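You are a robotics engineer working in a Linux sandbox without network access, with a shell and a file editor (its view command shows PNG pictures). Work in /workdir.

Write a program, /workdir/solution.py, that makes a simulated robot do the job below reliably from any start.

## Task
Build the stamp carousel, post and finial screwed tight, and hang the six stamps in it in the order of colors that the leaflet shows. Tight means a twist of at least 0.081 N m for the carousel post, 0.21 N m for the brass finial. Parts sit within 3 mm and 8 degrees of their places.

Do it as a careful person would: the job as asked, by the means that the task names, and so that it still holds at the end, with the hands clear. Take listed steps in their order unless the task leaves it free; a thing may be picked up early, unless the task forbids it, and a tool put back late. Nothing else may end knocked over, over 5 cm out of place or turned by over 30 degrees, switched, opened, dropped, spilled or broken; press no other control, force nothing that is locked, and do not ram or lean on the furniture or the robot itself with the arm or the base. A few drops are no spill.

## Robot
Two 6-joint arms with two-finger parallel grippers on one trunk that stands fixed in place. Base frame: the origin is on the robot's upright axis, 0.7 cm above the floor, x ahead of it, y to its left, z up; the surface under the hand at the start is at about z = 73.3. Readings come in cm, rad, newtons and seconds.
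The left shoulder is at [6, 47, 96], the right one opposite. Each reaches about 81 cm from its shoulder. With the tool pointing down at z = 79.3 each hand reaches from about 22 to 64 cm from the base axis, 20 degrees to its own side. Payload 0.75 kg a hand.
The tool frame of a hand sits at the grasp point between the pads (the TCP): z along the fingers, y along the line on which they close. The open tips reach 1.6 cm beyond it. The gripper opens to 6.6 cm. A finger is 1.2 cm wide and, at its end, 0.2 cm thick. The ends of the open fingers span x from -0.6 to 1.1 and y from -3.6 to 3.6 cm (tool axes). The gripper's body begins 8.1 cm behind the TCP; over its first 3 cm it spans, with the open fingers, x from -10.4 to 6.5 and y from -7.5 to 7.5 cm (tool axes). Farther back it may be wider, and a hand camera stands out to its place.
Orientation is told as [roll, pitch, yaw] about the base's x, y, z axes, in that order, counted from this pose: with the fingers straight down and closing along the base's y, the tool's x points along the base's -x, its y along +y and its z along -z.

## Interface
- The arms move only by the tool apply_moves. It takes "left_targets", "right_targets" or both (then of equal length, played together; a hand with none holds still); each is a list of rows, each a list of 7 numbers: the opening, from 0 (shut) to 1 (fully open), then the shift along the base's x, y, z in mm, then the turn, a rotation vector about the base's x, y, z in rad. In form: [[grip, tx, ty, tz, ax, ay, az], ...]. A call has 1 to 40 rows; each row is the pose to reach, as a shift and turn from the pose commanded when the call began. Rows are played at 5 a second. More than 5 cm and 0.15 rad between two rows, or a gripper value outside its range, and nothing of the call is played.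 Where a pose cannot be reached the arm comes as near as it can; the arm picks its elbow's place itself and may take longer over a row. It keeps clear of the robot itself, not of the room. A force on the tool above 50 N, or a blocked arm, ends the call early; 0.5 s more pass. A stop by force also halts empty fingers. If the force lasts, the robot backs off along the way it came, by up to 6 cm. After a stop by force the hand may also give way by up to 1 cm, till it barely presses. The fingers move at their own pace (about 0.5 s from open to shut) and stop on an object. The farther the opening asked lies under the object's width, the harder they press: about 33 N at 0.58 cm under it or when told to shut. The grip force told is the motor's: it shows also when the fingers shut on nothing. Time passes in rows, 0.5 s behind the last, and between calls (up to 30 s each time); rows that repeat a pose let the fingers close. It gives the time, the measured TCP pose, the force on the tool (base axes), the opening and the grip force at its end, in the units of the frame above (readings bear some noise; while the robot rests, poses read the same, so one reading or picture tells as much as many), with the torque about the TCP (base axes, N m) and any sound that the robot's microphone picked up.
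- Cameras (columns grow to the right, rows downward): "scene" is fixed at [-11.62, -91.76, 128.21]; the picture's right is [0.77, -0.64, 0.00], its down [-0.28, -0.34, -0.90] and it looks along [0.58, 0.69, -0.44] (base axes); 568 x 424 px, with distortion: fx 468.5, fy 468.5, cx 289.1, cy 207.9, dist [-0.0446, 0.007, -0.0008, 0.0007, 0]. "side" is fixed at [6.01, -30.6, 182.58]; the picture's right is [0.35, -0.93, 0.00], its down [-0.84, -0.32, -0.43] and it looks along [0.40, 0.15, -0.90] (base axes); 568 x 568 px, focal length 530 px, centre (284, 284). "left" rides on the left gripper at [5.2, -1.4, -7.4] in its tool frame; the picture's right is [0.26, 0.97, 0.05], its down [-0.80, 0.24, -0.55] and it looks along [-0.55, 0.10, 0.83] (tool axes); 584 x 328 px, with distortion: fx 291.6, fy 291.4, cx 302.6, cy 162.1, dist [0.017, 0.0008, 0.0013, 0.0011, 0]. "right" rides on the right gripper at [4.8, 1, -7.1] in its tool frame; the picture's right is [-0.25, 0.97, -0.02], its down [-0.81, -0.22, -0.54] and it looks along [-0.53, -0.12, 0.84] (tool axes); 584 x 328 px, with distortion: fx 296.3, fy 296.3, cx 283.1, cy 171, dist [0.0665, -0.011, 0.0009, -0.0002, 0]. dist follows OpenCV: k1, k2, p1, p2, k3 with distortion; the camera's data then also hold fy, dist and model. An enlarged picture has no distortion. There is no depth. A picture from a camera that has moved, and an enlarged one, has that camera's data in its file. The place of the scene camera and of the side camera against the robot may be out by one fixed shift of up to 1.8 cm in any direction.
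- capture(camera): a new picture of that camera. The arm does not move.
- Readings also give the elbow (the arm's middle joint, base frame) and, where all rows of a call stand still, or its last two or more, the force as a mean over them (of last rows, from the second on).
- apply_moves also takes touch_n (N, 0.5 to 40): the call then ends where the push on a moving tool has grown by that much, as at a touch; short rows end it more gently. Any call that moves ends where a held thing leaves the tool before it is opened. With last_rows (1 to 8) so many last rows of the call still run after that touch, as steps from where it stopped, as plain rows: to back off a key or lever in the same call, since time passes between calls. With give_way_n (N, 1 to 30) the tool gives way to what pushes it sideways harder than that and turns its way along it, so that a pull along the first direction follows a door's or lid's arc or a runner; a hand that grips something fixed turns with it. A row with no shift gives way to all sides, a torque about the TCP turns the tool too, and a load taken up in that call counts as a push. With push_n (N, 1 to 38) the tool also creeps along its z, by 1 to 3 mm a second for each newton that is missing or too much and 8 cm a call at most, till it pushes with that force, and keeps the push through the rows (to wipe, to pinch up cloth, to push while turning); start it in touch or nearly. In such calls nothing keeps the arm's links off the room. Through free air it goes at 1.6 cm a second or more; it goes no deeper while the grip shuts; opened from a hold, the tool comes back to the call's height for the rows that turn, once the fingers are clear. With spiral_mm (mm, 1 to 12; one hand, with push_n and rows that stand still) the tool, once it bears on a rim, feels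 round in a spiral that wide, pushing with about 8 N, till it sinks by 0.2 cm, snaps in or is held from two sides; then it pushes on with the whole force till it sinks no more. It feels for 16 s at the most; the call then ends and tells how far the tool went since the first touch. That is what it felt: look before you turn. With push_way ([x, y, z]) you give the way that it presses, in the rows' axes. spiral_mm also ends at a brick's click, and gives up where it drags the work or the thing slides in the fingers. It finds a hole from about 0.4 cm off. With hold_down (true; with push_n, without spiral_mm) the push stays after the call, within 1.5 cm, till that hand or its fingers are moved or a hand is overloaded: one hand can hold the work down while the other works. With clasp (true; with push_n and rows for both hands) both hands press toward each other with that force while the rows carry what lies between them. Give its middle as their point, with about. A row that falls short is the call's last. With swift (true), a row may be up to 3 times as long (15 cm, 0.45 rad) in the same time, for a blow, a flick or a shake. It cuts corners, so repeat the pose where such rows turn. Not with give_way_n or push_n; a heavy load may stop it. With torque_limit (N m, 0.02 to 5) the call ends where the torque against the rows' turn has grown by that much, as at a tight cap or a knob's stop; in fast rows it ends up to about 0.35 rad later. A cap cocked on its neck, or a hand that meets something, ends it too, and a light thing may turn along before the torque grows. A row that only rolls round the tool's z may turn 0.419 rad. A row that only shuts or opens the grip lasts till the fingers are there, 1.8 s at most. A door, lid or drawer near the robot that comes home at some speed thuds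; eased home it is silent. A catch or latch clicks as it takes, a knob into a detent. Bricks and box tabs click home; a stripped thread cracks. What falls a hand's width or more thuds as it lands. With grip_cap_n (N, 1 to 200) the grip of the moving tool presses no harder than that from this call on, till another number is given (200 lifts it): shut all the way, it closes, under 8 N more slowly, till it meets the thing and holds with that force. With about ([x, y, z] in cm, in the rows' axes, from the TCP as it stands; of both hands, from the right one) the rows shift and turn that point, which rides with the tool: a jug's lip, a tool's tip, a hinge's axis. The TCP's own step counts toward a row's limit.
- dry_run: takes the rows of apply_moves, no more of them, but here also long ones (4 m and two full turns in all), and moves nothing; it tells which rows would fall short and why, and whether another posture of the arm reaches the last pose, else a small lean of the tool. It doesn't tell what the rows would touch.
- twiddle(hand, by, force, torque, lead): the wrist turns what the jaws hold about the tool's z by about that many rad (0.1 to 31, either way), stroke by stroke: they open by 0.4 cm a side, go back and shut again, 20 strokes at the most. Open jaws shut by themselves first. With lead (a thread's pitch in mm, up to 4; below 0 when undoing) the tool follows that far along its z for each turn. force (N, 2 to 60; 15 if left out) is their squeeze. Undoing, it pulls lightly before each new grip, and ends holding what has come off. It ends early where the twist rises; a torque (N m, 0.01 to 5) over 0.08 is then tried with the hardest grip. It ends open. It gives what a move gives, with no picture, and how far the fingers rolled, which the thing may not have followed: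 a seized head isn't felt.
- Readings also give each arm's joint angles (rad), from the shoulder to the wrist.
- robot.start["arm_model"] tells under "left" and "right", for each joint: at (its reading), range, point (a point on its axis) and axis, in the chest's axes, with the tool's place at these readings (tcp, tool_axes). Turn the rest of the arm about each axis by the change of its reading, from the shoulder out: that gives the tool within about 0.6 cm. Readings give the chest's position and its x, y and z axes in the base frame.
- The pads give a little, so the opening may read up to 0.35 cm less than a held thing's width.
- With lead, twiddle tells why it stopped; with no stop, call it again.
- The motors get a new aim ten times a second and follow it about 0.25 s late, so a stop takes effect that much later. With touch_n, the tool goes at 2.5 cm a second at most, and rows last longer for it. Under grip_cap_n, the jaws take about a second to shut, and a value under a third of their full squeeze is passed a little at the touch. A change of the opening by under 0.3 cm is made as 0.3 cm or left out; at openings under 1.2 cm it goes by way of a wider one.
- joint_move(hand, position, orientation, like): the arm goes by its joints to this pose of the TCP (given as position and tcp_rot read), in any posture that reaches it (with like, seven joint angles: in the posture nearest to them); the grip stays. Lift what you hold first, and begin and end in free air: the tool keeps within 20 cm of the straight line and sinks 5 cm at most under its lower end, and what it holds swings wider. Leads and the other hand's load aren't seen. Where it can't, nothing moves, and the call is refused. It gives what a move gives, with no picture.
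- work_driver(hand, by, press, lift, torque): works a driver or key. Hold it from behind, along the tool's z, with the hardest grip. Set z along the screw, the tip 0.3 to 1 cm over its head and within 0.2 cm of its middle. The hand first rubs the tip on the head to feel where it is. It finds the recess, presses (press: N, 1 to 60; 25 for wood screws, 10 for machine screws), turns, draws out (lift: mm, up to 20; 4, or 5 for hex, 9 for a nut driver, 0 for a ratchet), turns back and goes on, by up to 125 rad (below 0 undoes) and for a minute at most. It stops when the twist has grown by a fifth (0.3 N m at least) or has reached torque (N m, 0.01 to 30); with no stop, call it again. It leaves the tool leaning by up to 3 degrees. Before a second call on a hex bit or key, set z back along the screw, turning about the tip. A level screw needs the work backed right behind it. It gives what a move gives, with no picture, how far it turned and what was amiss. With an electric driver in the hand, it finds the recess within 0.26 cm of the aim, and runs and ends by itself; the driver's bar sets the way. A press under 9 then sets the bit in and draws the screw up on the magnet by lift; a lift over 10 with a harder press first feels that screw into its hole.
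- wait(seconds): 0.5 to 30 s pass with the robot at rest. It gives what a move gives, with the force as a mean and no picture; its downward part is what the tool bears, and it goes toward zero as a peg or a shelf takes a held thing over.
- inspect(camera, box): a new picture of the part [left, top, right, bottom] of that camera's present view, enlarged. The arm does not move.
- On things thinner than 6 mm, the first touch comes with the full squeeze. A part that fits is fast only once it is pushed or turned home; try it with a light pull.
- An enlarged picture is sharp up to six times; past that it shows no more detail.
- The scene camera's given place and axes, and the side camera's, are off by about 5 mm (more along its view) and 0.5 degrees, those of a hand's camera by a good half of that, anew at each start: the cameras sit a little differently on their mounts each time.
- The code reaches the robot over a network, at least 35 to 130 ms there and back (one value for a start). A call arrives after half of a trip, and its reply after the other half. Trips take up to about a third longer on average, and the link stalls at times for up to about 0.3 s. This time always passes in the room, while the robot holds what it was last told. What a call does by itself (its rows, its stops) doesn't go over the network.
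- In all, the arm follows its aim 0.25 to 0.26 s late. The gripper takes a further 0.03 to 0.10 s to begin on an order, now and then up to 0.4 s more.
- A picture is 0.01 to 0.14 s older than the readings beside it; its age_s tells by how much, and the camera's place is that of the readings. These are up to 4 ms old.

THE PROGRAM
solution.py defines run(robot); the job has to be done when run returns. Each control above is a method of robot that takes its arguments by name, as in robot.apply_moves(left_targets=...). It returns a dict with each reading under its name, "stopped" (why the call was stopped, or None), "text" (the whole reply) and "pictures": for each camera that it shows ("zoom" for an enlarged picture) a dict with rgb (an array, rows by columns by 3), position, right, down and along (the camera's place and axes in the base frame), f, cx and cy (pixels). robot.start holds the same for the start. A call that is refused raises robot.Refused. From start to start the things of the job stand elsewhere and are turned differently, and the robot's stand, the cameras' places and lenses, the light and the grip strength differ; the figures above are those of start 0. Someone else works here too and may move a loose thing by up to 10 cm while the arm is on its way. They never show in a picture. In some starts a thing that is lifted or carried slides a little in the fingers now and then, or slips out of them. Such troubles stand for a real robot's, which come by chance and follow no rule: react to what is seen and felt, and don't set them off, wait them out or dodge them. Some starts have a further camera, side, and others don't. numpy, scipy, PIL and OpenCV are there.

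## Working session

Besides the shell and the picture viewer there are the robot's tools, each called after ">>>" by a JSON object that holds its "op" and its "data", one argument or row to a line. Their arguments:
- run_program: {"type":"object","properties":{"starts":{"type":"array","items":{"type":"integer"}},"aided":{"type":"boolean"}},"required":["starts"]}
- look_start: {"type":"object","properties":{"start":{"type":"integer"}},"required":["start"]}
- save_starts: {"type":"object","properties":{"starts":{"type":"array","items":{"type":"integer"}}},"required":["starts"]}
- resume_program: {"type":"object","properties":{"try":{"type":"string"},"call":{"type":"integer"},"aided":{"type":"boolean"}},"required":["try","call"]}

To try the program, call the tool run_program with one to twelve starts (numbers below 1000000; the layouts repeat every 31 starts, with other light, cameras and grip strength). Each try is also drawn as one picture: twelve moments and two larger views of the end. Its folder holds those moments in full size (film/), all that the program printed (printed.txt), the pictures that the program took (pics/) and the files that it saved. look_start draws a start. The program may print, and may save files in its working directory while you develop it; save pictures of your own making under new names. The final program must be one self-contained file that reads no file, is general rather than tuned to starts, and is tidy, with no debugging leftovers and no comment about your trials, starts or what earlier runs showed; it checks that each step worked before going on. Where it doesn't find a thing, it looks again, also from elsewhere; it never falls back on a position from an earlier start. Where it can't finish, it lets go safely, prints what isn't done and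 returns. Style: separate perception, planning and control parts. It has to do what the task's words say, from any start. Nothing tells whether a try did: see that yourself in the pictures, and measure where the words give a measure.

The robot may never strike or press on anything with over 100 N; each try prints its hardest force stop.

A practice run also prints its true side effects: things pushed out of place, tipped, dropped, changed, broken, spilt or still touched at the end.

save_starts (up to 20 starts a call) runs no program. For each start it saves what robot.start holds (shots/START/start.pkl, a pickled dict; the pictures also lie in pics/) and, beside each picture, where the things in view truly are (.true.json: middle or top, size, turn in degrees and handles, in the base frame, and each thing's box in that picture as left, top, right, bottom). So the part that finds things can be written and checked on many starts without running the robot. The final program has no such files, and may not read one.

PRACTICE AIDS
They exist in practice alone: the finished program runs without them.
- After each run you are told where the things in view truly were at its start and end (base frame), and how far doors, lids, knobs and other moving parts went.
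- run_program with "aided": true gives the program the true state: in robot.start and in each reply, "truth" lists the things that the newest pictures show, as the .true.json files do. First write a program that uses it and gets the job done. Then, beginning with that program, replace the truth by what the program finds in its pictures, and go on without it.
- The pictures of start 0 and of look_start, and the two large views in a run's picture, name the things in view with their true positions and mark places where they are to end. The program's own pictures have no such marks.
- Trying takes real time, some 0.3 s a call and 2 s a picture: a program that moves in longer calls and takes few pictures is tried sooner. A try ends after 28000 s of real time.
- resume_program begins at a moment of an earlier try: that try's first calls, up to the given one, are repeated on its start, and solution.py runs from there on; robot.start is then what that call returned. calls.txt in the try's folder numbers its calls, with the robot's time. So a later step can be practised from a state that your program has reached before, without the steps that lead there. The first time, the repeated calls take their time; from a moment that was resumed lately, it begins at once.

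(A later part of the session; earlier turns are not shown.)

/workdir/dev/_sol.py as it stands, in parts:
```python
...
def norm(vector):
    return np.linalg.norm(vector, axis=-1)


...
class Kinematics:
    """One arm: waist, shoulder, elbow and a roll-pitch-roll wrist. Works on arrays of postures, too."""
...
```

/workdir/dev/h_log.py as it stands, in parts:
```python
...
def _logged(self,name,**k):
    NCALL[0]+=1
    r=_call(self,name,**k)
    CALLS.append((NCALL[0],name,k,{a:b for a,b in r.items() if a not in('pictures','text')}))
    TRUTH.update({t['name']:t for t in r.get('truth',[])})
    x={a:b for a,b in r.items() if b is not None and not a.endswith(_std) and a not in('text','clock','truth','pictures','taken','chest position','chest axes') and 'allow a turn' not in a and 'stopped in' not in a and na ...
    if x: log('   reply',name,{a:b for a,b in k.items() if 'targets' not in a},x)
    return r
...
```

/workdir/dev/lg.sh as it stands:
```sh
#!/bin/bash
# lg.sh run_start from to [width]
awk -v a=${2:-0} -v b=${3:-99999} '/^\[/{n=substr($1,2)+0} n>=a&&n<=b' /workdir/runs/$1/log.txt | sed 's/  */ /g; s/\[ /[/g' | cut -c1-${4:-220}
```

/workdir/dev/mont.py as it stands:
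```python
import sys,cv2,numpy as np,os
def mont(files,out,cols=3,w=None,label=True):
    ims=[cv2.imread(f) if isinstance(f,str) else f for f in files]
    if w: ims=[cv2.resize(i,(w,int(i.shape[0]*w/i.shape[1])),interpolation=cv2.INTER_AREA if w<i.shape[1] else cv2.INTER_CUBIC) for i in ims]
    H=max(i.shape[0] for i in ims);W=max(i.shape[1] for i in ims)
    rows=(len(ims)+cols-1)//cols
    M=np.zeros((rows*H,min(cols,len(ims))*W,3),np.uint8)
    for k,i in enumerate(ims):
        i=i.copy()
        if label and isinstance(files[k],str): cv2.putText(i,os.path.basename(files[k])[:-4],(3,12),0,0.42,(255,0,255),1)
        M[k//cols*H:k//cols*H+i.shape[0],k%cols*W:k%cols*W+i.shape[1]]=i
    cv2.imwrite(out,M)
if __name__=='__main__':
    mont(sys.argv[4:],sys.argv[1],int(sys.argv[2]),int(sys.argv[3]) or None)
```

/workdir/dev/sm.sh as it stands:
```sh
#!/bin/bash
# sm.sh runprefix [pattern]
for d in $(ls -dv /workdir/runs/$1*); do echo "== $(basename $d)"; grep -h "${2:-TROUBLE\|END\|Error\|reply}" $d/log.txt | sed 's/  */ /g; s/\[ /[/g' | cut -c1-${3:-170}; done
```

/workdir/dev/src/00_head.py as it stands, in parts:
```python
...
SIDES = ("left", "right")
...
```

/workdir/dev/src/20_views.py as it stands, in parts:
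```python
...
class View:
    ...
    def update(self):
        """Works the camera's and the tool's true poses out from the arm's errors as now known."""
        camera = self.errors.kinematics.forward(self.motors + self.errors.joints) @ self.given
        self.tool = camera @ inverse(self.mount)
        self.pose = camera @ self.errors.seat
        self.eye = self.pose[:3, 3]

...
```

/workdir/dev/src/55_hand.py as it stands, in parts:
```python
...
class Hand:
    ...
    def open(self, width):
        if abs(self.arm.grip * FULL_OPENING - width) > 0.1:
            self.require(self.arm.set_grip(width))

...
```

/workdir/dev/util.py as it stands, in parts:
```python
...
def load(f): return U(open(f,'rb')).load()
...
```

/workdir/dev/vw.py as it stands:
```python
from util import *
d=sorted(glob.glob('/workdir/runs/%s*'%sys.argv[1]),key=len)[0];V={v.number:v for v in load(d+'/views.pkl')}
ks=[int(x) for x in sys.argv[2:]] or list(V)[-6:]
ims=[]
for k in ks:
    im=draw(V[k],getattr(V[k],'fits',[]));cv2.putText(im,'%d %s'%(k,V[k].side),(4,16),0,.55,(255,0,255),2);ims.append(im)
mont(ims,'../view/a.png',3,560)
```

>>> {"op": "run_program", "data": {
  "starts": [0,2,5,11],
  "aided": true
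}}

```text
start 0: the program ran to its end; ended at 1574 s after 1162 calls; force stops 0; side effects: sc yellow on the floor; picture: runs/024_start0/film.png
truly, at the start (base frame, cm): carousel foot middle [41.5, -10.5, 74.8], turned -56.0 degrees; stamp holder disc middle [53.7, -54.1, 74.7], turned -151.0 degrees; red office stamp middle [44.6, 0.2, 74.4], turned 147.0 degrees; yellow office stamp middle [51.4, 17.4, 74.4], turned 93.0 degrees; green office stamp middle [54.3, 22.9, 76.6], turned -153.0 degrees; blue office stamp middle [53.2, 29.7, 76.6], turned 101.0 degrees; white office stamp middle [41.7, 15.1, 77.2], turned 178.0 degrees; black office stamp middle [31.6, 7.0, 77.2], turned 109.0 degrees; carousel post middle [37.3, -43.5, 80.2], turned -133.0 degrees; brass finial middle [28.4, -44.3, 74.2], turned 45.0 degrees; stamp board middle [36.3, 14.6, 73.6], turned -79.0 degrees; carousel leaflet middle [65.5, -14.5, 86.5], turned -87.0 degrees; carousel board middle [46.8, -51.5, 74.0], turned -94.0 degrees
truly, at the end (base frame, cm): carousel foot middle [30.2, -11.6, 74.8], turned -82.0 degrees; stamp holder disc middle [30.2, -11.6, 86.9], turned -108.0 degrees; red office stamp middle [44.6, 0.2, 74.4], turned 147.0 degrees; yellow office stamp middle [18.8, 49.4, 0.4], turned -126.0 degrees; green office stamp middle [33.6, -15.5, 85.5], turned -139.0 degrees; blue office stamp middle [53.2, 29.7, 76.6], turned 101.0 degrees; white office stamp middle [38.2, 16.0, 77.2], turned -171.0 degrees; black office stamp middle [29.7, 6.3, 77.2], turned 119.0 degrees; carousel post middle [30.2, -11.6, 82.1], turned 142.0 degrees; brass finial middle [30.2, -11.6, 88.7], turned -46.0 degrees; carousel board middle [46.8, -51.5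, 74.0], turned -94.0 degrees
Trouble: the right arm stopped: stopped in row 8 (right hand): the held thing left the tool; the commanded pose is now the measured one.
Trouble: the yellow stamp is not in the fingers.
Trouble: not found: the yellow stamp.
Trouble: not found: the yellow stamp.
Trouble: not found: the yellow stamp.
Trouble: not found: the yellow stamp.
Stopped: 5 tries went wrong.
left: ['hang the yellow stamp', 'hang the red stamp', 'hang the black stamp', 'hang the white stamp', 'hang the blue stamp']

start 2: the program ran to its end; ended at 418 s after 272 calls; force stops 1, the hardest at 50 N; side effects: sc post is still touched; picture: runs/024_start2/film.png
truly, at the start (base frame, cm): carousel foot middle [45.2, -9.0, 75.2], turned -59.0 degrees; stamp holder disc middle [54.8, -46.7, 75.1], turned 25.0 degrees; red office stamp middle [59.3, 23.6, 77.6], turned -28.0 degrees; yellow office stamp middle [35.7, 15.8, 74.9], turned -101.0 degrees; green office stamp middle [54.4, 24.8, 77.6], turned 67.0 degrees; blue office stamp middle [55.8, 11.0, 77.6], turned -28.0 degrees; white office stamp middle [52.3, 34.8, 77.0], turned 143.0 degrees; black office stamp middle [33.0, 13.6, 77.0], turned 13.0 degrees; carousel post middle [36.5, -37.3, 80.4], turned 108.0 degrees; brass finial middle [58.8, -34.8, 74.7], turned -19.0 degrees; stamp board middle [50.1, 18.0, 74.0], turned -88.0 degrees
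truly, at the end (base frame, cm): carousel foot middle [39.7, -5.8, 75.6], turned -114.0 degrees; stamp holder disc middle [54.8, -46.7, 75.1], turned 25.0 degrees; red office stamp middle [59.3, 23.6, 77.6], turned -28.0 degrees; yellow office stamp middle [35.7, 15.8, 74.9], turned -101.0 degrees; green office stamp middle [54.4, 24.8, 77.6], turned 67.0 degrees; blue office stamp middle [55.8, 11.0, 77.6], turned -28.0 degrees; white office stamp middle [52.3, 34.8, 77.0], turned 143.0 degrees; black office stamp middle [33.0, 13.6, 77.0], turned 13.0 degrees; carousel post middle [40.3, -5.5, 82.5], turned -22.0 degrees; brass finial middle [58.8, -34.8, 74.7], turned -19.0 degrees; stamp board middle [50.1, 18.0, 74.0], turned -88.0 degrees; carousel leaflet middle [74.6, -11.6, 87.0], turned -88.0 degrees; carousel board middle [42.5, -44.1, 74.5], turned -83.0 degrees
Trouble: the post is not where it was seen.
Trouble: the right arm has no free way.
Trouble: the right arm has no free way.
Trouble: the right arm has no free way.
Trouble: the right arm has no free way.
Stopped: 5 tries went wrong.
ERR

start 5: the program ran to its end; ended at 256 s after 167 calls; force stops 0; side effects: none; picture: runs/024_start5/film.png
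truly, at the start (base frame, cm): carousel foot middle [47.0, -15.5, 76.4], turned 84.0 degrees; stamp holder disc middle [55.7, -47.9, 76.2], turned 174.0 degrees; red office stamp middle [56.0, 7.5, 78.2], turned -15.0 degrees; yellow office stamp middle [32.9, 8.4, 78.8], turned -173.0 degrees; green office stamp middle [45.7, 9.6, 78.8], turned 113.0 degrees; blue office stamp middle [28.1, 22.4, 76.0], turned -83.0 degrees; white office stamp middle [44.7, 15.0, 78.8], turned -136.0 degrees; black office stamp middle [41.4, -2.6, 76.0], turned -8.0 degrees; carousel post middle [39.0, -37.0, 82.0], turned 51.0 degrees; brass finial middle [43.0, -35.1, 76.4], turned -43.0 degrees; stamp board middle [42.8, 12.7, 75.1], turned -91.0 degrees; carousel board middle [47.6, -44.5, 75.5], turned -84.0 degrees
truly, at the end (base frame, cm): carousel foot middle [46.0, -15.3, 76.4], turned 88.0 degrees; stamp holder disc middle [55.7, -47.9, 76.2], turned 174.0 degrees; red office stamp middle [56.0, 7.5, 78.2], turned -15.0 degrees; yellow office stamp middle [32.9, 8.4, 78.8], turned -173.0 degrees; green office stamp middle [45.7, 9.6, 78.8], turned 113.0 degrees; blue office stamp middle [28.1, 22.4, 76.0], turned -83.0 degrees; white office stamp middle [44.7, 15.0, 78.8], turned -136.0 degrees; black office stamp middle [41.4, -2.6, 76.0], turned -8.0 degrees; carousel post middle [39.0, -37.0, 82.0], turned 51.0 degrees; brass finial middle [43.0, -35.1, 76.4], turned -43.0 degrees; carousel board middle [47.6, -44.5, 75.5], turned -84.0 degrees
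Trouble: the right arm stopped: stopped in row 7 (right hand): the held thing left the tool; the commanded pose is now the measured one.
ERR

start 11: the program ran to its end; ended at 296 s after 171 calls; force stops 0; side effects: none; picture: runs/024_start11/film.png
truly, at the start (base frame, cm): carousel foot middle [52.4, -10.7, 75.3], turned 10.0 degrees; stamp holder disc middle [58.9, -28.1, 75.1], turned 19.0 degrees; red office stamp middle [47.2, 36.5, 77.0], turned -25.0 degrees; yellow office stamp middle [33.6, 13.9, 77.0], turned 124.0 degrees; green office stamp middle [63.3, 15.7, 77.0], turned 73.0 degrees; blue office stamp middle [42.5, 6.2, 74.9], turned 11.0 degrees; white office stamp middle [62.7, 32.5, 77.0], turned 178.0 degrees; black office stamp middle [32.9, 25.6, 77.0], turned 61.0 degrees; carousel post middle [47.4, -26.7, 80.4], turned -142.0 degrees; brass finial middle [45.1, -52.0, 74.7], turned 77.0 degrees; stamp board middle [48.3, 22.3, 74.1], turned -86.0 degrees; carousel board middle [55.3, -35.4, 74.5], turned -81.0 degrees
truly, at the end (base frame, cm): carousel foot middle [46.2, -8.6, 75.3], turned -6.0 degrees; stamp holder disc middle [58.9, -28.1, 75.1], turned 19.0 degrees; red office stamp middle [47.2, 36.5, 77.0], turned -25.0 degrees; yellow office stamp middle [33.6, 13.9, 77.0], turned 124.0 degrees; green office stamp middle [63.3, 15.7, 77.0], turned 73.0 degrees; blue office stamp middle [42.5, 6.2, 74.9], turned 11.0 degrees; white office stamp middle [62.7, 32.5, 77.0], turned 178.0 degrees; black office stamp middle [32.9, 25.6, 77.0], turned 61.0 degrees; carousel post middle [47.4, -26.7, 80.4], turned -142.0 degrees; brass finial middle [45.1, -52.0, 74.7], turned 77.0 degrees; carousel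 board middle [55.3, -35.4, 74.5], turned -81.0 degrees; stamp board middle [48.3, 22.3, 74.1], turned -86.0 degrees
Trouble: the right arm stopped: stopped in row 13 (right hand): the held thing left the tool; the commanded pose is now the measured one.
ERR
```

```bash
cd /workdir/dev; ./sm.sh 024 "TROUBLE\|END\|Error\|reply\|HOP\|SITS"
```

```text
== 024_start0
[112] HOP foot right tilt 0 cost 0.7 [30.4 -9. 73.31] True
[132] HOP post right tilt 0 cost 0.4 [30.86 -9.08 76.43] True
[290] HOP disc right tilt 0 cost 0.5 [30.2 -9.82 86.08] True
[321] HOP finial right tilt 0 cost 1.2 [30.19 -9.74 88.43] True
[334] reply apply_moves {} {'stopped': 'stopped in row 8 (right hand): the held thing left the tool; the commanded pose is now the measured one'}
[334] TROUBLE the right arm stopped: stopped in row 8 (right hand): the held thing left the tool; the commanded pose is now the measured one
[380] HOP finial right tilt 0 cost 0.9 [30.21 -9.76 88.34] True
[549] HOP green left tilt 0 cost 6.8 [30.4 19.8 73.88] False
[572] HOP green right tilt 45 cost 3.3 [33.96 -14.77 82.3 ] True
[609] SITS True [-0.4 -0.2 -1.1] [-0. 0. -0.3] TRUE tan 0.8 rad 0.0 dz -1.4 yaw -1 tilt 0
[610] HOP yellow left tilt 90 cost 6.1 [35.01 30.41 74.25] False
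[631] TROUBLE the yellow stamp is not in the fingers
[633] reply apply_moves {} {'heard': 'thud'}
[766] TROUBLE not found: the yellow stamp
[898] TROUBLE not found: the yellow stamp
[1030] TROUBLE not found: the yellow stamp
[1162] TROUBLE not found: the yellow stamp
[1162] TROUBLE 5 tries went wrong
[1162] END ['hang the yellow stamp', 'hang the red stamp', 'hang the black stamp', 'hang the white stamp', 'hang the blue stamp']
== 024_start2
[113] HOP foot right tilt 11 cost 0.8 [37.6 -3. 74.07] True
[130] HOP post right tilt 0 cost 0.6 [38.43 -3.66 77.02] True
[221] reply apply_moves {} {'stopped': 'stopped in row 3 (right hand): the force on the tool passed its limit at 50 N (the readings are from after the stop); the commande
[222] reply apply_moves {} {'stops so far': '1, the hardest at 50 N'}
[223] reply apply_moves {} {'stops so far': '1, the hardest at 50 N'}
[224] reply apply_moves {} {'stops so far': '1, the hardest at 50 N'}
[225] reply apply_moves {} {'stops so far': '1, the hardest at 50 N'}
[226] reply apply_moves {} {'stops so far': '1, the hardest at 50 N'}
[227] reply apply_moves {} {'stops so far': '1, the hardest at 50 N'}
[228] reply apply_moves {} {'stops so far': '1, the hardest at 50 N'}
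[229] reply apply_moves {} {'stops so far': '1, the hardest at 50 N'}
[230] reply apply_moves {} {'stops so far': '1, the hardest at 50 N'}
[231] reply wait {'seconds': 0.5} {'stops so far': '1, the hardest at 50 N'}
[233] reply apply_moves {} {'stops so far': '1, the hardest at 50 N'}
[234] reply apply_moves {} {'stops so far': '1, the hardest at 50 N'}
[235] reply apply_moves {} {'stops so far': '1, the hardest at 50 N'}
[236] reply apply_moves {} {'stops so far': '1, the hardest at 50 N'}
[237] reply apply_moves {'grip_cap_n': 22} {'stops so far': '1, the hardest at 50 N'}
[238] reply apply_moves {} {'stops so far': '1, the hardest at 50 N'}
[239] reply apply_moves {} {'stops so far': '1, the hardest at 50 N'}
[240] reply apply_moves {} {'stops so far': '1, the hardest at 50 N'}
[241] reply apply_moves {} {'stops so far': '1, the hardest at 50 N'}
[242] reply apply_moves {} {'stops so far': '1, the hardest at 50 N'}
[243] reply apply_moves {} {'stops so far': '1, the hardest at 50 N'}
[244] reply apply_moves {} {'stops so far': '1, the hardest at 50 N'}
[245] reply apply_moves {} {'stops so far': '1, the hardest at 50 N'}
[246] reply wait {'seconds': 0.5} {'stops so far': '1, the hardest at 50 N'}
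[248] reply apply_moves {'grip_cap_n': 22} {'stops so far': '1, the hardest at 50 N'}
[249] reply apply_moves {} {'stops so far': '1, the hardest at 50 N'}
[250] reply apply_moves {} {'stops so far': '1, the hardest at 50 N'}
[251] reply apply_moves {} {'stops so far': '1, the hardest at 50 N'}
[252] reply apply_moves {} {'stops so far': '1, the hardest at 50 N'}
[253] reply apply_moves {} {'stops so far': '1, the hardest at 50 N'}
[254] reply apply_moves {} {'stops so far': '1, the hardest at 50 N'}
[255] reply apply_moves {} {'stops so far': '1, the hardest at 50 N'}
[256] reply apply_moves {} {'stops so far': '1, the hardest at 50 N'}
[257] reply wait {'seconds': 0.5} {'stops so far': '1, the hardest at 50 N'}
[259] reply apply_moves {} {'stops so far': '1, the hardest at 50 N'}
[260] reply apply_moves {} {'stops so far': '1, the hardest at 50 N'}
[261] reply apply_moves {} {'stops so far': '1, the hardest at 50 N'}
[262] reply apply_moves {'grip_cap_n': 22} {'stops so far': '1, the hardest at 50 N'}
[263] reply apply_moves {} {'stops so far': '1, the hardest at 50 N'}
[264] reply apply_moves {} {'stops so far': '1, the hardest at 50 N'}
[265] reply apply_moves {} {'stops so far': '1, the hardest at 50 N'}
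[266] reply apply_moves {} {'stops so far': '1, the hardest at 50 N'}
[267] reply apply_moves {} {'stops so far': '1, the hardest at 50 N'}
[268] reply apply_moves {} {'stops so far': '1, the hardest at 50 N'}
[269] reply apply_moves {} {'stops so far': '1, the hardest at 50 N'}
[270] reply apply_moves {} {'stops so far': '1, the hardest at 50 N'}
[271] reply wait {'seconds': 0.5} {'stops so far': '1, the hardest at 50 N'}
[272] TROUBLE the post is not where it was seen
[272] TROUBLE the right arm has no free way
[272] TROUBLE the right arm has no free way
[272] TROUBLE the right arm has no free way
[272] TROUBLE the right arm has no free way
[272] TROUBLE 5 tries went wrong
[272] TROUBLE the right arm has no free way
 r=job.run();log('END',r);print('left:',r)
== 024_start5
[111] HOP foot right tilt 0 cost 0.7 [35.2 -12.6 75. ] True
[121] reply apply_moves {} {'stopped': 'stopped in row 7 (right hand): the held thing left the tool; the commanded pose is now the measured one'}
[121] TROUBLE the right arm stopped: stopped in row 7 (right hand): the held thing left the tool; the commanded pose is now the measured one
 r=job.run();log('END',r);print('left:',r)
KeyError: 'foot'
== 024_start11
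[114] HOP foot right tilt 11 cost 1.0 [38.8 -6.6 74.02] True
[125] reply apply_moves {} {'stopped': 'stopped in row 13 (right hand): the held thing left the tool; the commanded pose is now the measured one'}
[125] TROUBLE the right arm stopped: stopped in row 13 (right hand): the held thing left the tool; the commanded pose is now the measured one
 r=job.run();log('END',r);print('left:',r)
KeyError: 'foot'
```

```bash
cd /workdir/dev && sed -i "s/'chest position','chest axes')/'chest position','chest axes','stops so far')/" h_log.py; ./lg.sh 024_start5 111 121 160; ./lg.sh 024_start11 115 125 160;  ./lg.sh 024_start2 114 272 170 | grep -v "stops so far': '1, the hardest at 50 N'}$" | grep -v "settle True\|bear 0" | head -60
```

```text
[111] STEP set the foot in reach cpu 18
[111] HOP foot right tilt 0 cost 0.7 [35.2 -12.6 75. ] True
[113] go right [0.67 0.7 1.24 0. 1.2 -0.12] [-1. 0.2 -0.5]
[115] fit q0.78 s0.7 foot p[46.58 -15.32 74.98] lean[0. 0.] yaw0 s1.031 d [-0. -0.9 -0.1] vsT [-4 2 2] Tyaw 84 tilt 0
[116] move err [-0.9 1.2 0.2] right p[46.76 -14.93 81.37] lean[-0.08 0.16] F[2.5 3.1 4.9] M[-0.2 0.26 -0.04] w4.30 g0
[117] move err [-0.7 0.4 0.6] right p[46.78 -15.01 78.41] lean[-0.02 0.09] F[3.3 3.3 4.6] M[-0.13 0.34 -0.05] w4.30 g0
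[119] fit q0.76 s1.4 foot p[46.59 -15.33 74.95] lean[0. 0.] yaw0 s1.031 d [0. -0.1 -0.4] vsT [-4 2 1] Tyaw 84 tilt 0
[119] settle True 0 [-0.8 0.5 0.9]
[120] shut -0.24 right p[46.82 -15.07 78.38] lean[-0.02 0.09] F[-2.2 -1.5 6.1] M[-0.25 0.13 -0.01] w2.54 g33
[121] reply apply_moves {} {'stopped': 'stopped in row 7 (right hand): the held thing left the tool; the commanded pose is now the measured one'}
[121] TROUBLE the right arm stopped: stopped in row 7 (right hand): the held thing left the tool; the commanded pose is now the measured one
[116] go right [0.66 0.78 1.14 0.03 1.03 -0.14] [-2.4 -0.2 0.6]
[118] fit q0.82 s0.6 foot p[51.66 -10.82 73.95] lean[0. 0.] yaw-0 s0.932 d [-1.2 -1.7 -0.7] vsT [-7 -1 1] Tyaw 10 tilt 0
[119] move err [-0.9 1.2 0.8] right p[51.25 -11.02 80.26] lean[8.02 7.88] F[-15.6 -11.5 3. ] M[-0.19 0.31 -0.06] w4.02 g0
[120] move err [-0.8 2. 0.4] right p[51.68 -10.52 77.28] lean[7.84 8.17] F[-15.2 -11.7 4.5] M[-0.26 0.19 0.01] w4.02 g0
[122] fit q0.78 s1.1 foot p[51.7 -10.82 73.9 ] lean[0. 0.] yaw-0 s0.932 d [0.4 -0. -0.5] vsT [-7 -1 0] Tyaw 10 tilt 0
[123] settle True 1 [-0.5 0.6 0.2]
[124] shut -0.30 right p[51.78 -10.69 77.2 ] lean[8.2 7.36] F[2.7 2.8 4.5] M[-0.1 0.4 0.1] w2.22 g31
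[125] reply apply_moves {} {'stopped': 'stopped in row 13 (right hand): the held thing left the tool; the commanded pose is now the measured one'}
[125] TROUBLE the right arm stopped: stopped in row 13 (right hand): the held thing left the tool; the commanded pose is now the measured one
[115] go right [0.76 0.64 1.4 0.01 0.9 -0.03] [-0.2 0.2 1.1]
[117] fit q0.78 s0.5 foot p[45.3 -9.38 74.08] lean[0. 0.] yaw0 s0.956 d [0. -0.1 0.1] vsT [1 -4 4] Tyaw -59 tilt 0
[118] move err [-1.1 0.3 1.1] right p[44.87 -9.67 80.47] lean[7.61 7.92] F[-12.5 -13. 3.8] M[-0.21 0.3 -0.06] w4.10 g0
[119] move err [-0.5 -0.2 0.6] right p[45.34 -9.3 77.48] lean[7.96 7.96] F[-14.1 -13.6 5.3] M[-0.19 0.31 -0.08] w4.10 g0
[121] fit q0.70 s0.9 foot p[45.31 -9.4 74.03] lean[0. 0.] yaw1 s0.956 d [0.1 -0.1 -0.5] vsT [1 -4 3] Tyaw -59 tilt 0
[122] shut -0.28 right p[45.35 -9.24 77.48] lean[8.04 8.04] F[-15.7 -15.5 4.7] M[0.23 -0.22 0.01] w2.30 g31
[123] move err [7. -6.1 -1.4] right p[38.4 -3.5 77.34] lean[8.6 7.33] F[-6.7 -18.4 3.6] M[0. -0.13 0.01] w2.36 g31
[124] move err [0.1 -0.1 -0. ] right p[38.4 -3.51 77.34] lean[8.6 7.34] F[-10.9 -14.9 3.2] M[0.4 -0.04 0.09] w2.34 g31
[126] move err [0.6 0. -0.8] right p[38.02 -3.9 80.21] lean[8.54 7.22] F[12.3 17.5 -7.7] M[0.25 -0.24 0.07] w4.12 g0
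[127] move err [-0.1 -0.2 -0.5] right p[37.56 -4.3 83.1 ] lean[8.59 7.24] F[10.5 15.5 -6.2] M[0.27 -0.24 0.03] w4.12 g0
[129] fit q0.78 s0.5 foot p[38.43 -3.66 74.06] lean[0. 0.] yaw-0 s0.956 d [1.1 -0.3 -0.1] vsT [2 -4 3] Tyaw -60 tilt 0
[130] STEP screw the post tight cpu 19
[130] HOP post right tilt 0 cost 0.6 [38.43 -3.66 77.02] True
[132] go right [0.3 0.01 2.12 -0. 1.02 0.04] [0.9 -0.5 2.2]
[134] fit q0.66 s1.0 post p[36.34 -37.59 74.35] lean[0. 0.] yaw-0 s0.956 d [0. -0.2 -0.6] vsT [-2 -3 1] Tyaw 108 tilt 0
[135] move err [0.9 -1. 0.4] right p[36.43 -37.69 87.12] lean[0.28 0.17] F[2.6 0.1 6.1] M[-0.06 0.35 -0.03] w3.21 g0
[136] move err [0.8 -0.2 0.6] right p[36.42 -37.61 84.14] lean[0.17 0.1 ] F[2.3 0.4 6.1] M[-0.06 0.34 -0.03] w3.21 g0
[138] fit q0.73 s2.0 post p[36.32 -37.58 74.44] lean[0. 0.] yaw-1 s0.956 d [-0.2 0.1 0.8] vsT [-2 -3 2] Tyaw 108 tilt 0
[139] shut -0.11 right p[36.41 -37.6 84.1 ] lean[0.19 0.05] F[2.8 1. 5.5] M[0.02 0.08 0.03] w1.61 g32
[140] move err [-1.5 -0.6 -3.3] right p[36.26 -37.67 88.77] lean[-0.53 -0.16] F[-1. 0.3 -11.8] M[0.05 -0.35 0.02] w1.61 g31
[142] fit q0.83 s0.8 post p[36.12 -37.72 79.07] lean[0.78 -0.51] yaw-1 s0.956 d [0.7 -0.3 0.1] vsT [-2 -4 1] Tyaw 108 tilt 1
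[142] in hand [0.03 -0.05 2.67] [-0.1 -0.7 -57.3] w 1.61
[144] go right [0.93 0.73 0.97 0. 1.44 -2.4 ] [0.6 -0.9 -0.5]
[146] fit q0.67 s0.9 post p[38.48 -3.75 81.12] lean[0.38 1.04] yaw173 s0.956 d [0.7 0.1 1.5] vsT [1 -1 3] Tyaw -75 tilt 1
[146] in hand [0.11 -0.05 2.51] [0.5 -0.6 -57.3] w 1.61
[146] fit q0.72 s0.5 foot p[38.46 -3.51 74.11] lean[0. 0.] yaw-0 s0.956 d [0.3 1.5 0.5] vsT [3 -2 4] Tyaw -60 tilt 0
[147] move err [-0.3 0.3 0.7] right p[38.37 -3.46 87.64] lean[0.04 -0.19] F[2.2 3.4 4.6] M[-0.29 0.14 0.04] w1.61 g31
[149] fit q0.67 s0.8 post p[38.48 -3.48 78.11] lean[0.36 0.86] yaw175 s0.956 d [0. -0. 0.1] vsT [2 -2 2] Tyaw -75 tilt 1
[149] in hand [0.12 -0.05 2.5 ] [0.6 -0.5 -57.3] w 1.61
[149] fit q0.69 s0.8 foot p[38.47 -3.5 74.09] lean[0. 0.] yaw-0 s0.956 d [0.1 0.1 -0.2] vsT [3 -2 4] Tyaw -60 tilt 0
[150] move err [-0.5 0. 1. ] right p[38.37 -3.49 86.94] lean[0.02 -0.08] F[4.1 5. 6.1] M[-0.3 0.16 0.03] w1.61 g31
[151] bear 5.0 moved [-0.3 -0.2 -4.7] right p[38.34 -3.5 86.47] lean[-0.07 -0.22] F[-7.6 -12. 7.4] M[0.36 -0.12 0.01] w1.61 g31
[155] turn False moved [0.5 -1.1 -1.7] 2 -1 -4 1 [-13.4 -21.7 5.2] foo[38.2, -3.3, 75.2]/-60/0 pos[38.2, -3.3, 82.7]/18/0
[156] move err [-1.1 -0.5 -2.8] right p[38.27 -3.66 86.81] lean[-0.88 -1.05] F[-11. -13.5 -13.9] M[0.33 -0.2 0. ] w1.61 g30
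[157] move err [-0. -3.3 -7.7] right p[38.39 -3.94 87.02] lean[-1.05 -1.61] F[-6. -8.7 -16.3] M[0.33 -0.2 0.02] w1.61 g31
[159] move err [-0.1 -1.2 -4.1] right p[38.66 -3.61 87.13] lean[-0.4 -0.68] F[11.7 17.4 -6.7] M[-0.28 0.1 0.02] w1.61 g31
[161] fit q0.69 s0.8 post p[38.81 -3.67 77.57] lean[0.02 1.05] yaw176 s0.956 d [0.2 0.1 0.1] vsT [1 -2 3] Tyaw -74 tilt 1
[161] in hand [0.12 -0.06 2.5 ] [-0.2 -0.4 -57.3] w 1.61
[161] fit q0.64 s0.8 foot p[38.55 -3.5 74.06] lean[0. 0.] yaw-0 s0.956 d [0.8 0.1 -0.3] vsT [-2 0 -4] Tyaw -153 tilt 1
[162] move err [0.6 -1. -4.2] right p[38.72 -3.64 86.38] lean[-0.31 -0.56] F[1.7 4.3 -0.7] M[-0.23 0.29 -0.04] w1.61 g31
[168] bear 5.0 moved [-1.6 -1.5 -4.4] right p[38.62 -3.63 86.32] lean[-1.22 -1. ] F[2. 2.9 14.8] M[0.26 -0.19 0.03] w1.60 g31
[172] turn False moved [1. -1.2 -2. ] -1 2 3 1 [7.5 10.3 17.5] foo[38.5, -3.4, 75.2]/-153/0 pos[38.6, -3.4, 82.6]/18/0
[173] move err [-0.2 -1.8 -2.7] right p[38.71 -3.93 86.65] lean[-2.31 -1.84] F[-9.7 -13.5 -15.7] M[0.3 -0.26 0. ] w1.61 g31
[174] move err [-0.3 -1.6 -5.4] right p[38.69 -3.91 87.08] lean[-2.36 -1.91] F[-6. -8.3 -14.5] M[0.27 -0.25 0.02] w1.61 g31
[176] move err [-0.4 -2.2 -11.9] right p[38.5 -3.53 86.31] lean[-0.69 -1.62] F[21.8 28. -8.5] M[-0.23 0.28 0. ] w1.61 g31
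[178] fit q0.72 s0.9 post p[38.63 -3.69 76.83] lean[-0.07 1.65] yaw178 s0.956 d [0.1 0.2 0.3] vsT [2 -1 3] Tyaw -72 tilt 1
[178] in hand [0.13 -0.07 2.47] [-0.6 -0. -57.3] w 1.61
[178] fit q0.48 s0.7 foot p[38.45 -3.79 74.12] lean[0. 0.] yaw-0 s0.956 d [-1. -3. 0.6] vsT [0 -2 3] Tyaw 118 tilt 1
[178] fit q0.50 s0.7 foot p[38.47 -3.78 74.21] lean[0. 0.] yaw-0 s0.956 d [-0.7 -2.9 1.5] vsT [0 -2 4] Tyaw 118 tilt 1
[179] move err [0.7 -0.6 -6.1] right p[38.45 -3.73 86.22] lean[-0.17 -0.65] F[18.4 25. -5.8] M[-0.22 0.23 -0.03] w1.61 g31
[187] settle False 8 [1.4 1. 0.2]
[188] bear 5.0 moved [-0.6 -2.3 -7.1] right p[38.45 -3.8 86.15] lean[-0.78 -1.46] F[-13. -19.7 11.7] M[0.37 -0.21 -0.02] w1.61 g31
[192] turn False moved [1.3 -0.7 -2.3] 0 3 2 0 [12.5 16.4 17.1] foo[38.4, -3.6, 75.2]/117/0 pos[38.4, -3.6, 82.5]/20/0
[193] move err [-0.1 -1.4 0.1] right p[38.57 -4.01 86.72] lean[-1.77 -1.92] F[-9. -12. -15.1] M[0.2 -0.34 -0.02] w1.61 g31
[194] move err [-0.1 -1.2 -1.7] right p[38.57 -3.99 87.24] lean[-1.9 -2.17] F[-7.8 -11.6 -15.5] M[0.25 -0.34 -0.01] w1.61 g31
[196] move err [0.4 -3.4 -14. ] right p[38.17 -4.02 86.13] lean[-0.63 -1.61] F[23.2 31.1 -10.1] M[-0.3 0.2 0.03] w1.61 g31
[198] fit q0.67 s0.9 post p[38.4 -4.22 76.79] lean[-0.46 1.88] yaw177 s0.956 d [0.2 -0.1 1.3] vsT [1 -1 3] Tyaw -70 tilt 2
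[198] in hand [0.14 -0.06 2.34] [-0.9 -0.4 -57.3] w 1.61
[198] fit q0.42 s0.8 foot p[38.67 -3.81 74.18] lean[0. 0.] yaw-0 s0.956 d [2.2 -0.2 0.6] vsT [5 3 3] Tyaw 27 tilt 2
[198] fit q0.43 s0.8 foot p[38.68 -3.82 74.21] lean[0. 0.] yaw-0 s0.956 d [2.3 -0.2 0.9] vsT [5 3 3] Tyaw 27 tilt 2
```

```bash
cd /workdir/dev && ./lg.sh 024_start0 610 634 160; export OMP_NUM_THREADS=1 OPENBLAS_NUM_THREADS=1; python3 - <<'E'
from util import *
V=load('/workdir/runs/024_start0/views.pkl');ks=[v.number for v in V if 596<v.number<634];print(ks)
import os;os.system('python3 vw.py 024_start0 '+' '.join(map(str,ks[-6:])))
E
```

```text
[610] STEP hang the yellow stamp cpu 31
[610] HOP yellow left tilt 90 cost 6.1 [35.01 30.41 74.25] False
[611] go right [-0.09 -0.39 2.03 0. 1.4 -0. ] [-0.2 -0.2 -0.5]
[612] go left [0.58 0.84 1.08 -0.04 1.17 0.65] [-0.2 0.4 0.1]
[614] fit q0.77 s0.5 yellow p[47.76 17.01 74.14] lean[57.03 3.37] yaw93 s0.995 d [0.1 -0.5 1.5] vsT [-3 -2 0] Tyaw 93 tilt 87
[615] move err [0.4 -0.9 0.9] left p[53.24 17.25 78.55] lean[4.23 0.2 ] F[3.7 -1.5 4.6] M[0.3 0.24 0. ] w3.94 g0
[616] move err [0.1 0.9 -0.4] left p[53.43 17.44 75.43] lean[4.24 0.22] F[-19.7 11.4 5.8] M[0.29 0.2 -0.05] w3.94 g0
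[618] fit q0.75 s1.1 yellow p[47.74 17. 74.12] lean[57.03 3.38] yaw93 s0.995 d [-0.2 -0.1 -0.2] vsT [-3 -2 0] Tyaw 93 tilt 87
[623] settle True 5 [-0.2 0.4 -0. ]
[624] shut -0.13 left p[53.38 17.36 75.45] lean[3.9 0.17] F[-1. 0.3 2.8] M[0.12 0.05 -0.07] w2.36 g33
[625] move err [0.4 0.4 -2.5] left p[53.42 17.4 80.2 ] lean[3.7 0.3] F[-3.2 1.6 -8.3] M[-0.09 -0.33 -0.03] w2.36 g33
[627] fit q0.59 s0.6 yellow p[47.76 17.03 78.81] lean[57.01 3.3 ] yaw93 s0.995 d [-0.1 -0.4 -0.4] vsT [-3 -2 -1] Tyaw 94 tilt 87
[627] fit q0.59 s0.6 yellow p[47.76 17.03 78.82] lean[57.01 3.29] yaw93 s0.995 d [-0.1 -0.4 -0.4] vsT [-3 -2 -1] Tyaw 94 tilt 87
[627] in hand [0.37 -0.03 0.92] [-57.3 -0.1 -1. ] w 2.36
[628] go left [0.38 0.32 2.09 -0.05 0.73 1.2 ] [0.3 -0.7 -0.9]
[629] move err [0.8 1.4 0.9] left p[39.1 34.61 76.75] lean[1.43 1.54] F[4.9 -1.6 5.9] M[0.1 0.36 0.05] w1.74 g33
[631] TROUBLE the yellow stamp is not in the fingers
[632] go left [-0.09 -0.39 2.03 -0. 1.4 0. ] [0.5 -0.1 -1.1]
[633] reply apply_moves {} {'heard': 'thud'}
[634] go left [-0.03 -0.06 1.72 -0. 1.68 -0. ] [-0.9 0.8 -0.1]
[604, 609, 614, 618, 627, 631]
```

View /workdir/view/a.png

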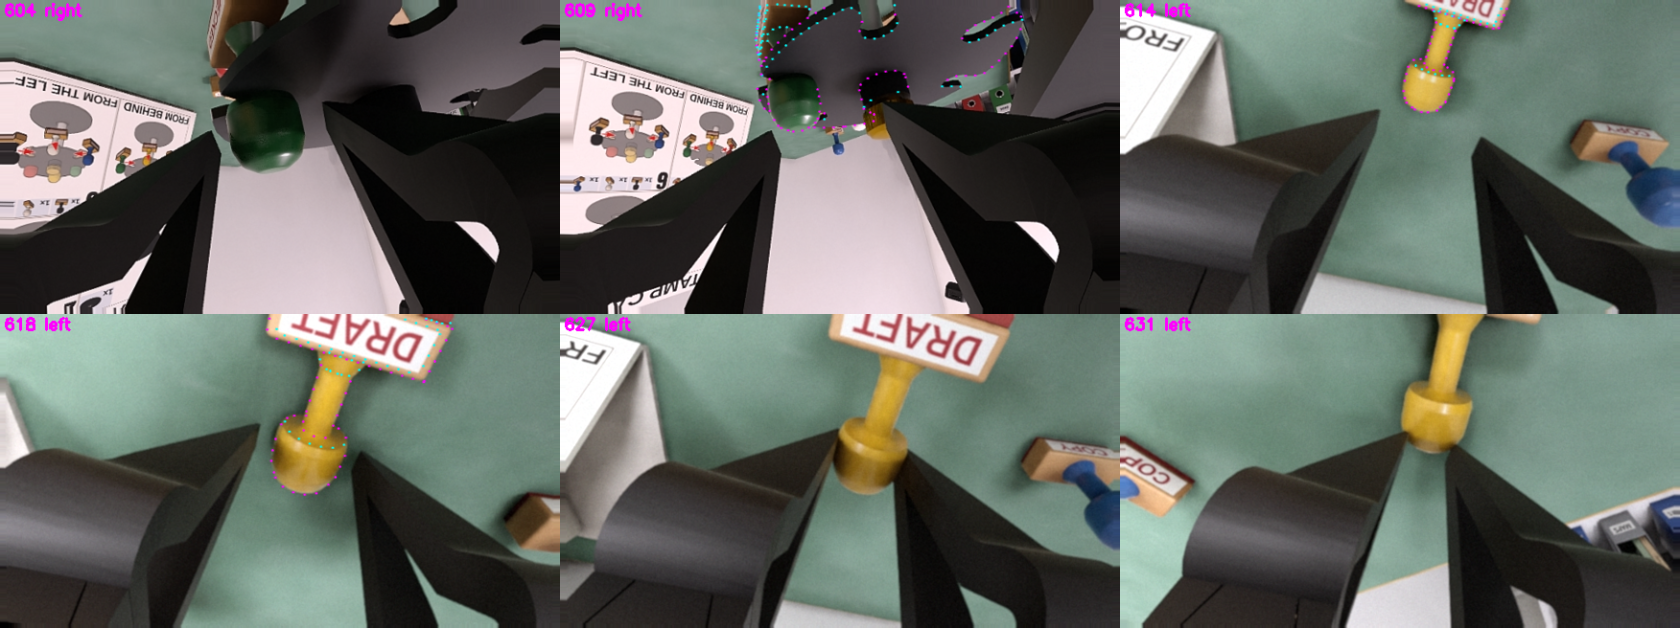

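```bash
cd /workdir/dev && cat t12.py; python3 - <<'E'
import json,glob,numpy as np
o=[]
for n in range(31):
    T={}
    for f in glob.glob('/workdir/shots/%d/**/*.true.json'%n,recursive=True):
        j=json.load(open(f));j=j if isinstance(j,list) else j.get('things') or list(j.values())[0]
        T.update({t['name']:t for t in j})
    c=np.array(T['carousel foot']['centre'][:2]);o.append('%d:(%.0f,%.0f) R%.0f L%.0f'%(n,*c,np.linalg.norm(c-[6,-47]),np.linalg.norm(c-[6,47])))
print(' | '.join(o))
E
```

```text
from util import *
A=data(0)[3];IM=[]
def tilt(P): return int(round(180-np.degrees(lean(P))))
def bs(sc,A):
    try: return building_site(sc,A)
    except Trouble: print('NOSITE');return sc.things['foot'].level(0)
for n in list(map(int,sys.argv[1:])) or STARTS:
    o,th,d=pickle.load(open('/tmp/sc%d.pkl'%n,'rb'));sc=Scene(Thing(*th['leaflet']));sc.__dict__.update(d);sc.things={k:Thing(*v) for k,v in th.items()}
    im=cv2.cvtColor(cv2.resize((np.minimum(sc.room,8)*15+60*(sc.room>0)).astype(np.uint8).reshape(64,112),None,fx=4,fy=4,interpolation=0),8)
    def px(p): return tuple(((p[:2]-Search.CORNER)/.3)[::-1].astype(int))
    for p in sc.obstacles(): cv2.circle(im,px(p),0,(0,255,255))
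    t0=time.time();site=bs(sc,A);f=sc.things['foot'];out='%d foot%s->%s'%(n,f.level(0)[:2].round(),site[:2].round());cv2.circle(im,px(site),21,(255,0,255))
    def go(name,poses,shifts):
        global out
        out+=' | '+name[:3]
        for k in range(4):
            try: h=Transfer(sc,A,sc.things[name]).first_hop(poses,shifts)
            except Trouble: out+=' FAIL';sc.things[name].pose=poses[0];break
            out+=' %s%d:%.1f'%(h.side[0],tilt(h.grasp),h.cost);sc.things[name].pose=h.goal
            if h.final: break
            cv2.circle(im,px(sc.things[name].middle),5,(0,0,255))
        if name!='foot': sc.mounted.append(name)
    def at(p): return [shifted(x,p) for x in yawed(np.eye(4),12)]
    go('foot',at(site),[]);go('post',at(f.level(BOSS_TOP)),[5*UP]);go('disc',at(sc.things['post'].level(POST_SHOULDER)),[5*UP]);go('finial',at(sc.things['disc'].level(HUB_TOP)),[4*UP])
    k0=max(range(6),key=lambda k:norm(sc.seat(k)[:3,3]-A[0].kinematics.shoulder))-1
    for k,c in enumerate(o):
        s=sc.seat(k0+k);go(c,[s,turned(s,np.pi*UP)],[2.8*s[:3,1]+.7*UP,3.2*s[:3,1]+3*UP])
    print(out,'%.0fs'%(time.time()-t0));IM.append(im[::-1,::-1])
mont(IM,'../view/a.png',4)
0:(42,-10) R51 L68 | 1:(46,-1) R61 L62 | 2:(45,-9) R55 L68 | 3:(45,-15) R51 L73 | 4:(46,-9) R55 L69 | 5:(47,-16) R52 L75 | 6:(43,-22) R44 L79 | 7:(45,-2) R59 L63 | 8:(45,-7) R56 L67 | 9:(40,-9) R51 L65 | 10:(48,-6) R59 L68 | 11:(52,-11) R59 L74 | 12:(42,-21) R45 L77 | 13:(52,-6) R61 L70 | 14:(44,-3) R58 L63 | 15:(41,4) R62 L56 | 16:(45,-11) R53 L70 | 17:(53,-3) R65 L68 | 18:(40,2) R60 L56 | 19:(48,-8) R58 L69 | 20:(48,-8) R57 L70 | 21:(46,-7) R56 L67 | 22:(39,-9) R51 L65 | 23:(53,-3) R64 L68 | 24:(44,-8) R54 L67 | 25:(53,-9) R60 L73 | 26:(52,-23) R52 L84 | 27:(48,-8) R58 L69 | 28:(43,-7) R54 L65 | 29:(40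,-6) R53 L63 | 30:(52,1) R67 L65
```

```bash
cd /workdir/dev && export OMP_NUM_THREADS=1 OPENBLAS_NUM_THREADS=1; cat > fb.py <<'E'
from util import *
R=[]
for f in sum([glob.glob('/workdir/runs/%s*/calls.pkl'%p) for p in sys.argv[1:]],[]):
    st,C=load(f);K=Kinematics(st['arm_model']['left'],np.array([0,0,96.])) if 'arm_model' in st else K
    for n,name,k,r in C:
        for s in SIDES:
            if s+'_targets' in k and s+'_ft_force' in r: R.append((r[s+'_joint angles'][3]-K.crook,norm(np.array(r[s+'_ft_force']))))
R=np.array(R);print(K.crook,K.upper_arm,K.forearm,K.hand,K.limits.T)
for b in np.arange(.4,1.5,.1):
    m=(R[:,0]>=b)&(R[:,0]<b+.1)
    if m.any(): print('%.1f'%b,m.sum(),np.percentile(R[m,1],[50,90,100]))
E
python3 fb.py 021 022 023 024
```

```text
0.19593623348284245 30.588929369953437 30.002059929278186 19.97211556145217 [[-3.05 -1.82  0.03 -3.05 -1.83 -3.05]
 [ 3.05  1.22  3.11  3.05  2.2   3.05]]
0.4 4 [18.54 23.11 24.12]
0.5 59 [19.65 29.49 31.84]
0.6 96 [23.09 29.73 33.07]
0.7 38 [21.17 29.31 36.49]
0.8 73 [21.44 29.15 45.07]
0.9 103 [13.46 24.45 42.64]
1.0 236 [10.94 20.09 27.78]
1.1 123 [ 9.93 19.9  24.22]
1.2 41 [10.31 19.12 22.07]
1.3 120 [ 8.9  15.87 20.46]
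1.4 203 [ 6.89 15.18 19.62]
```

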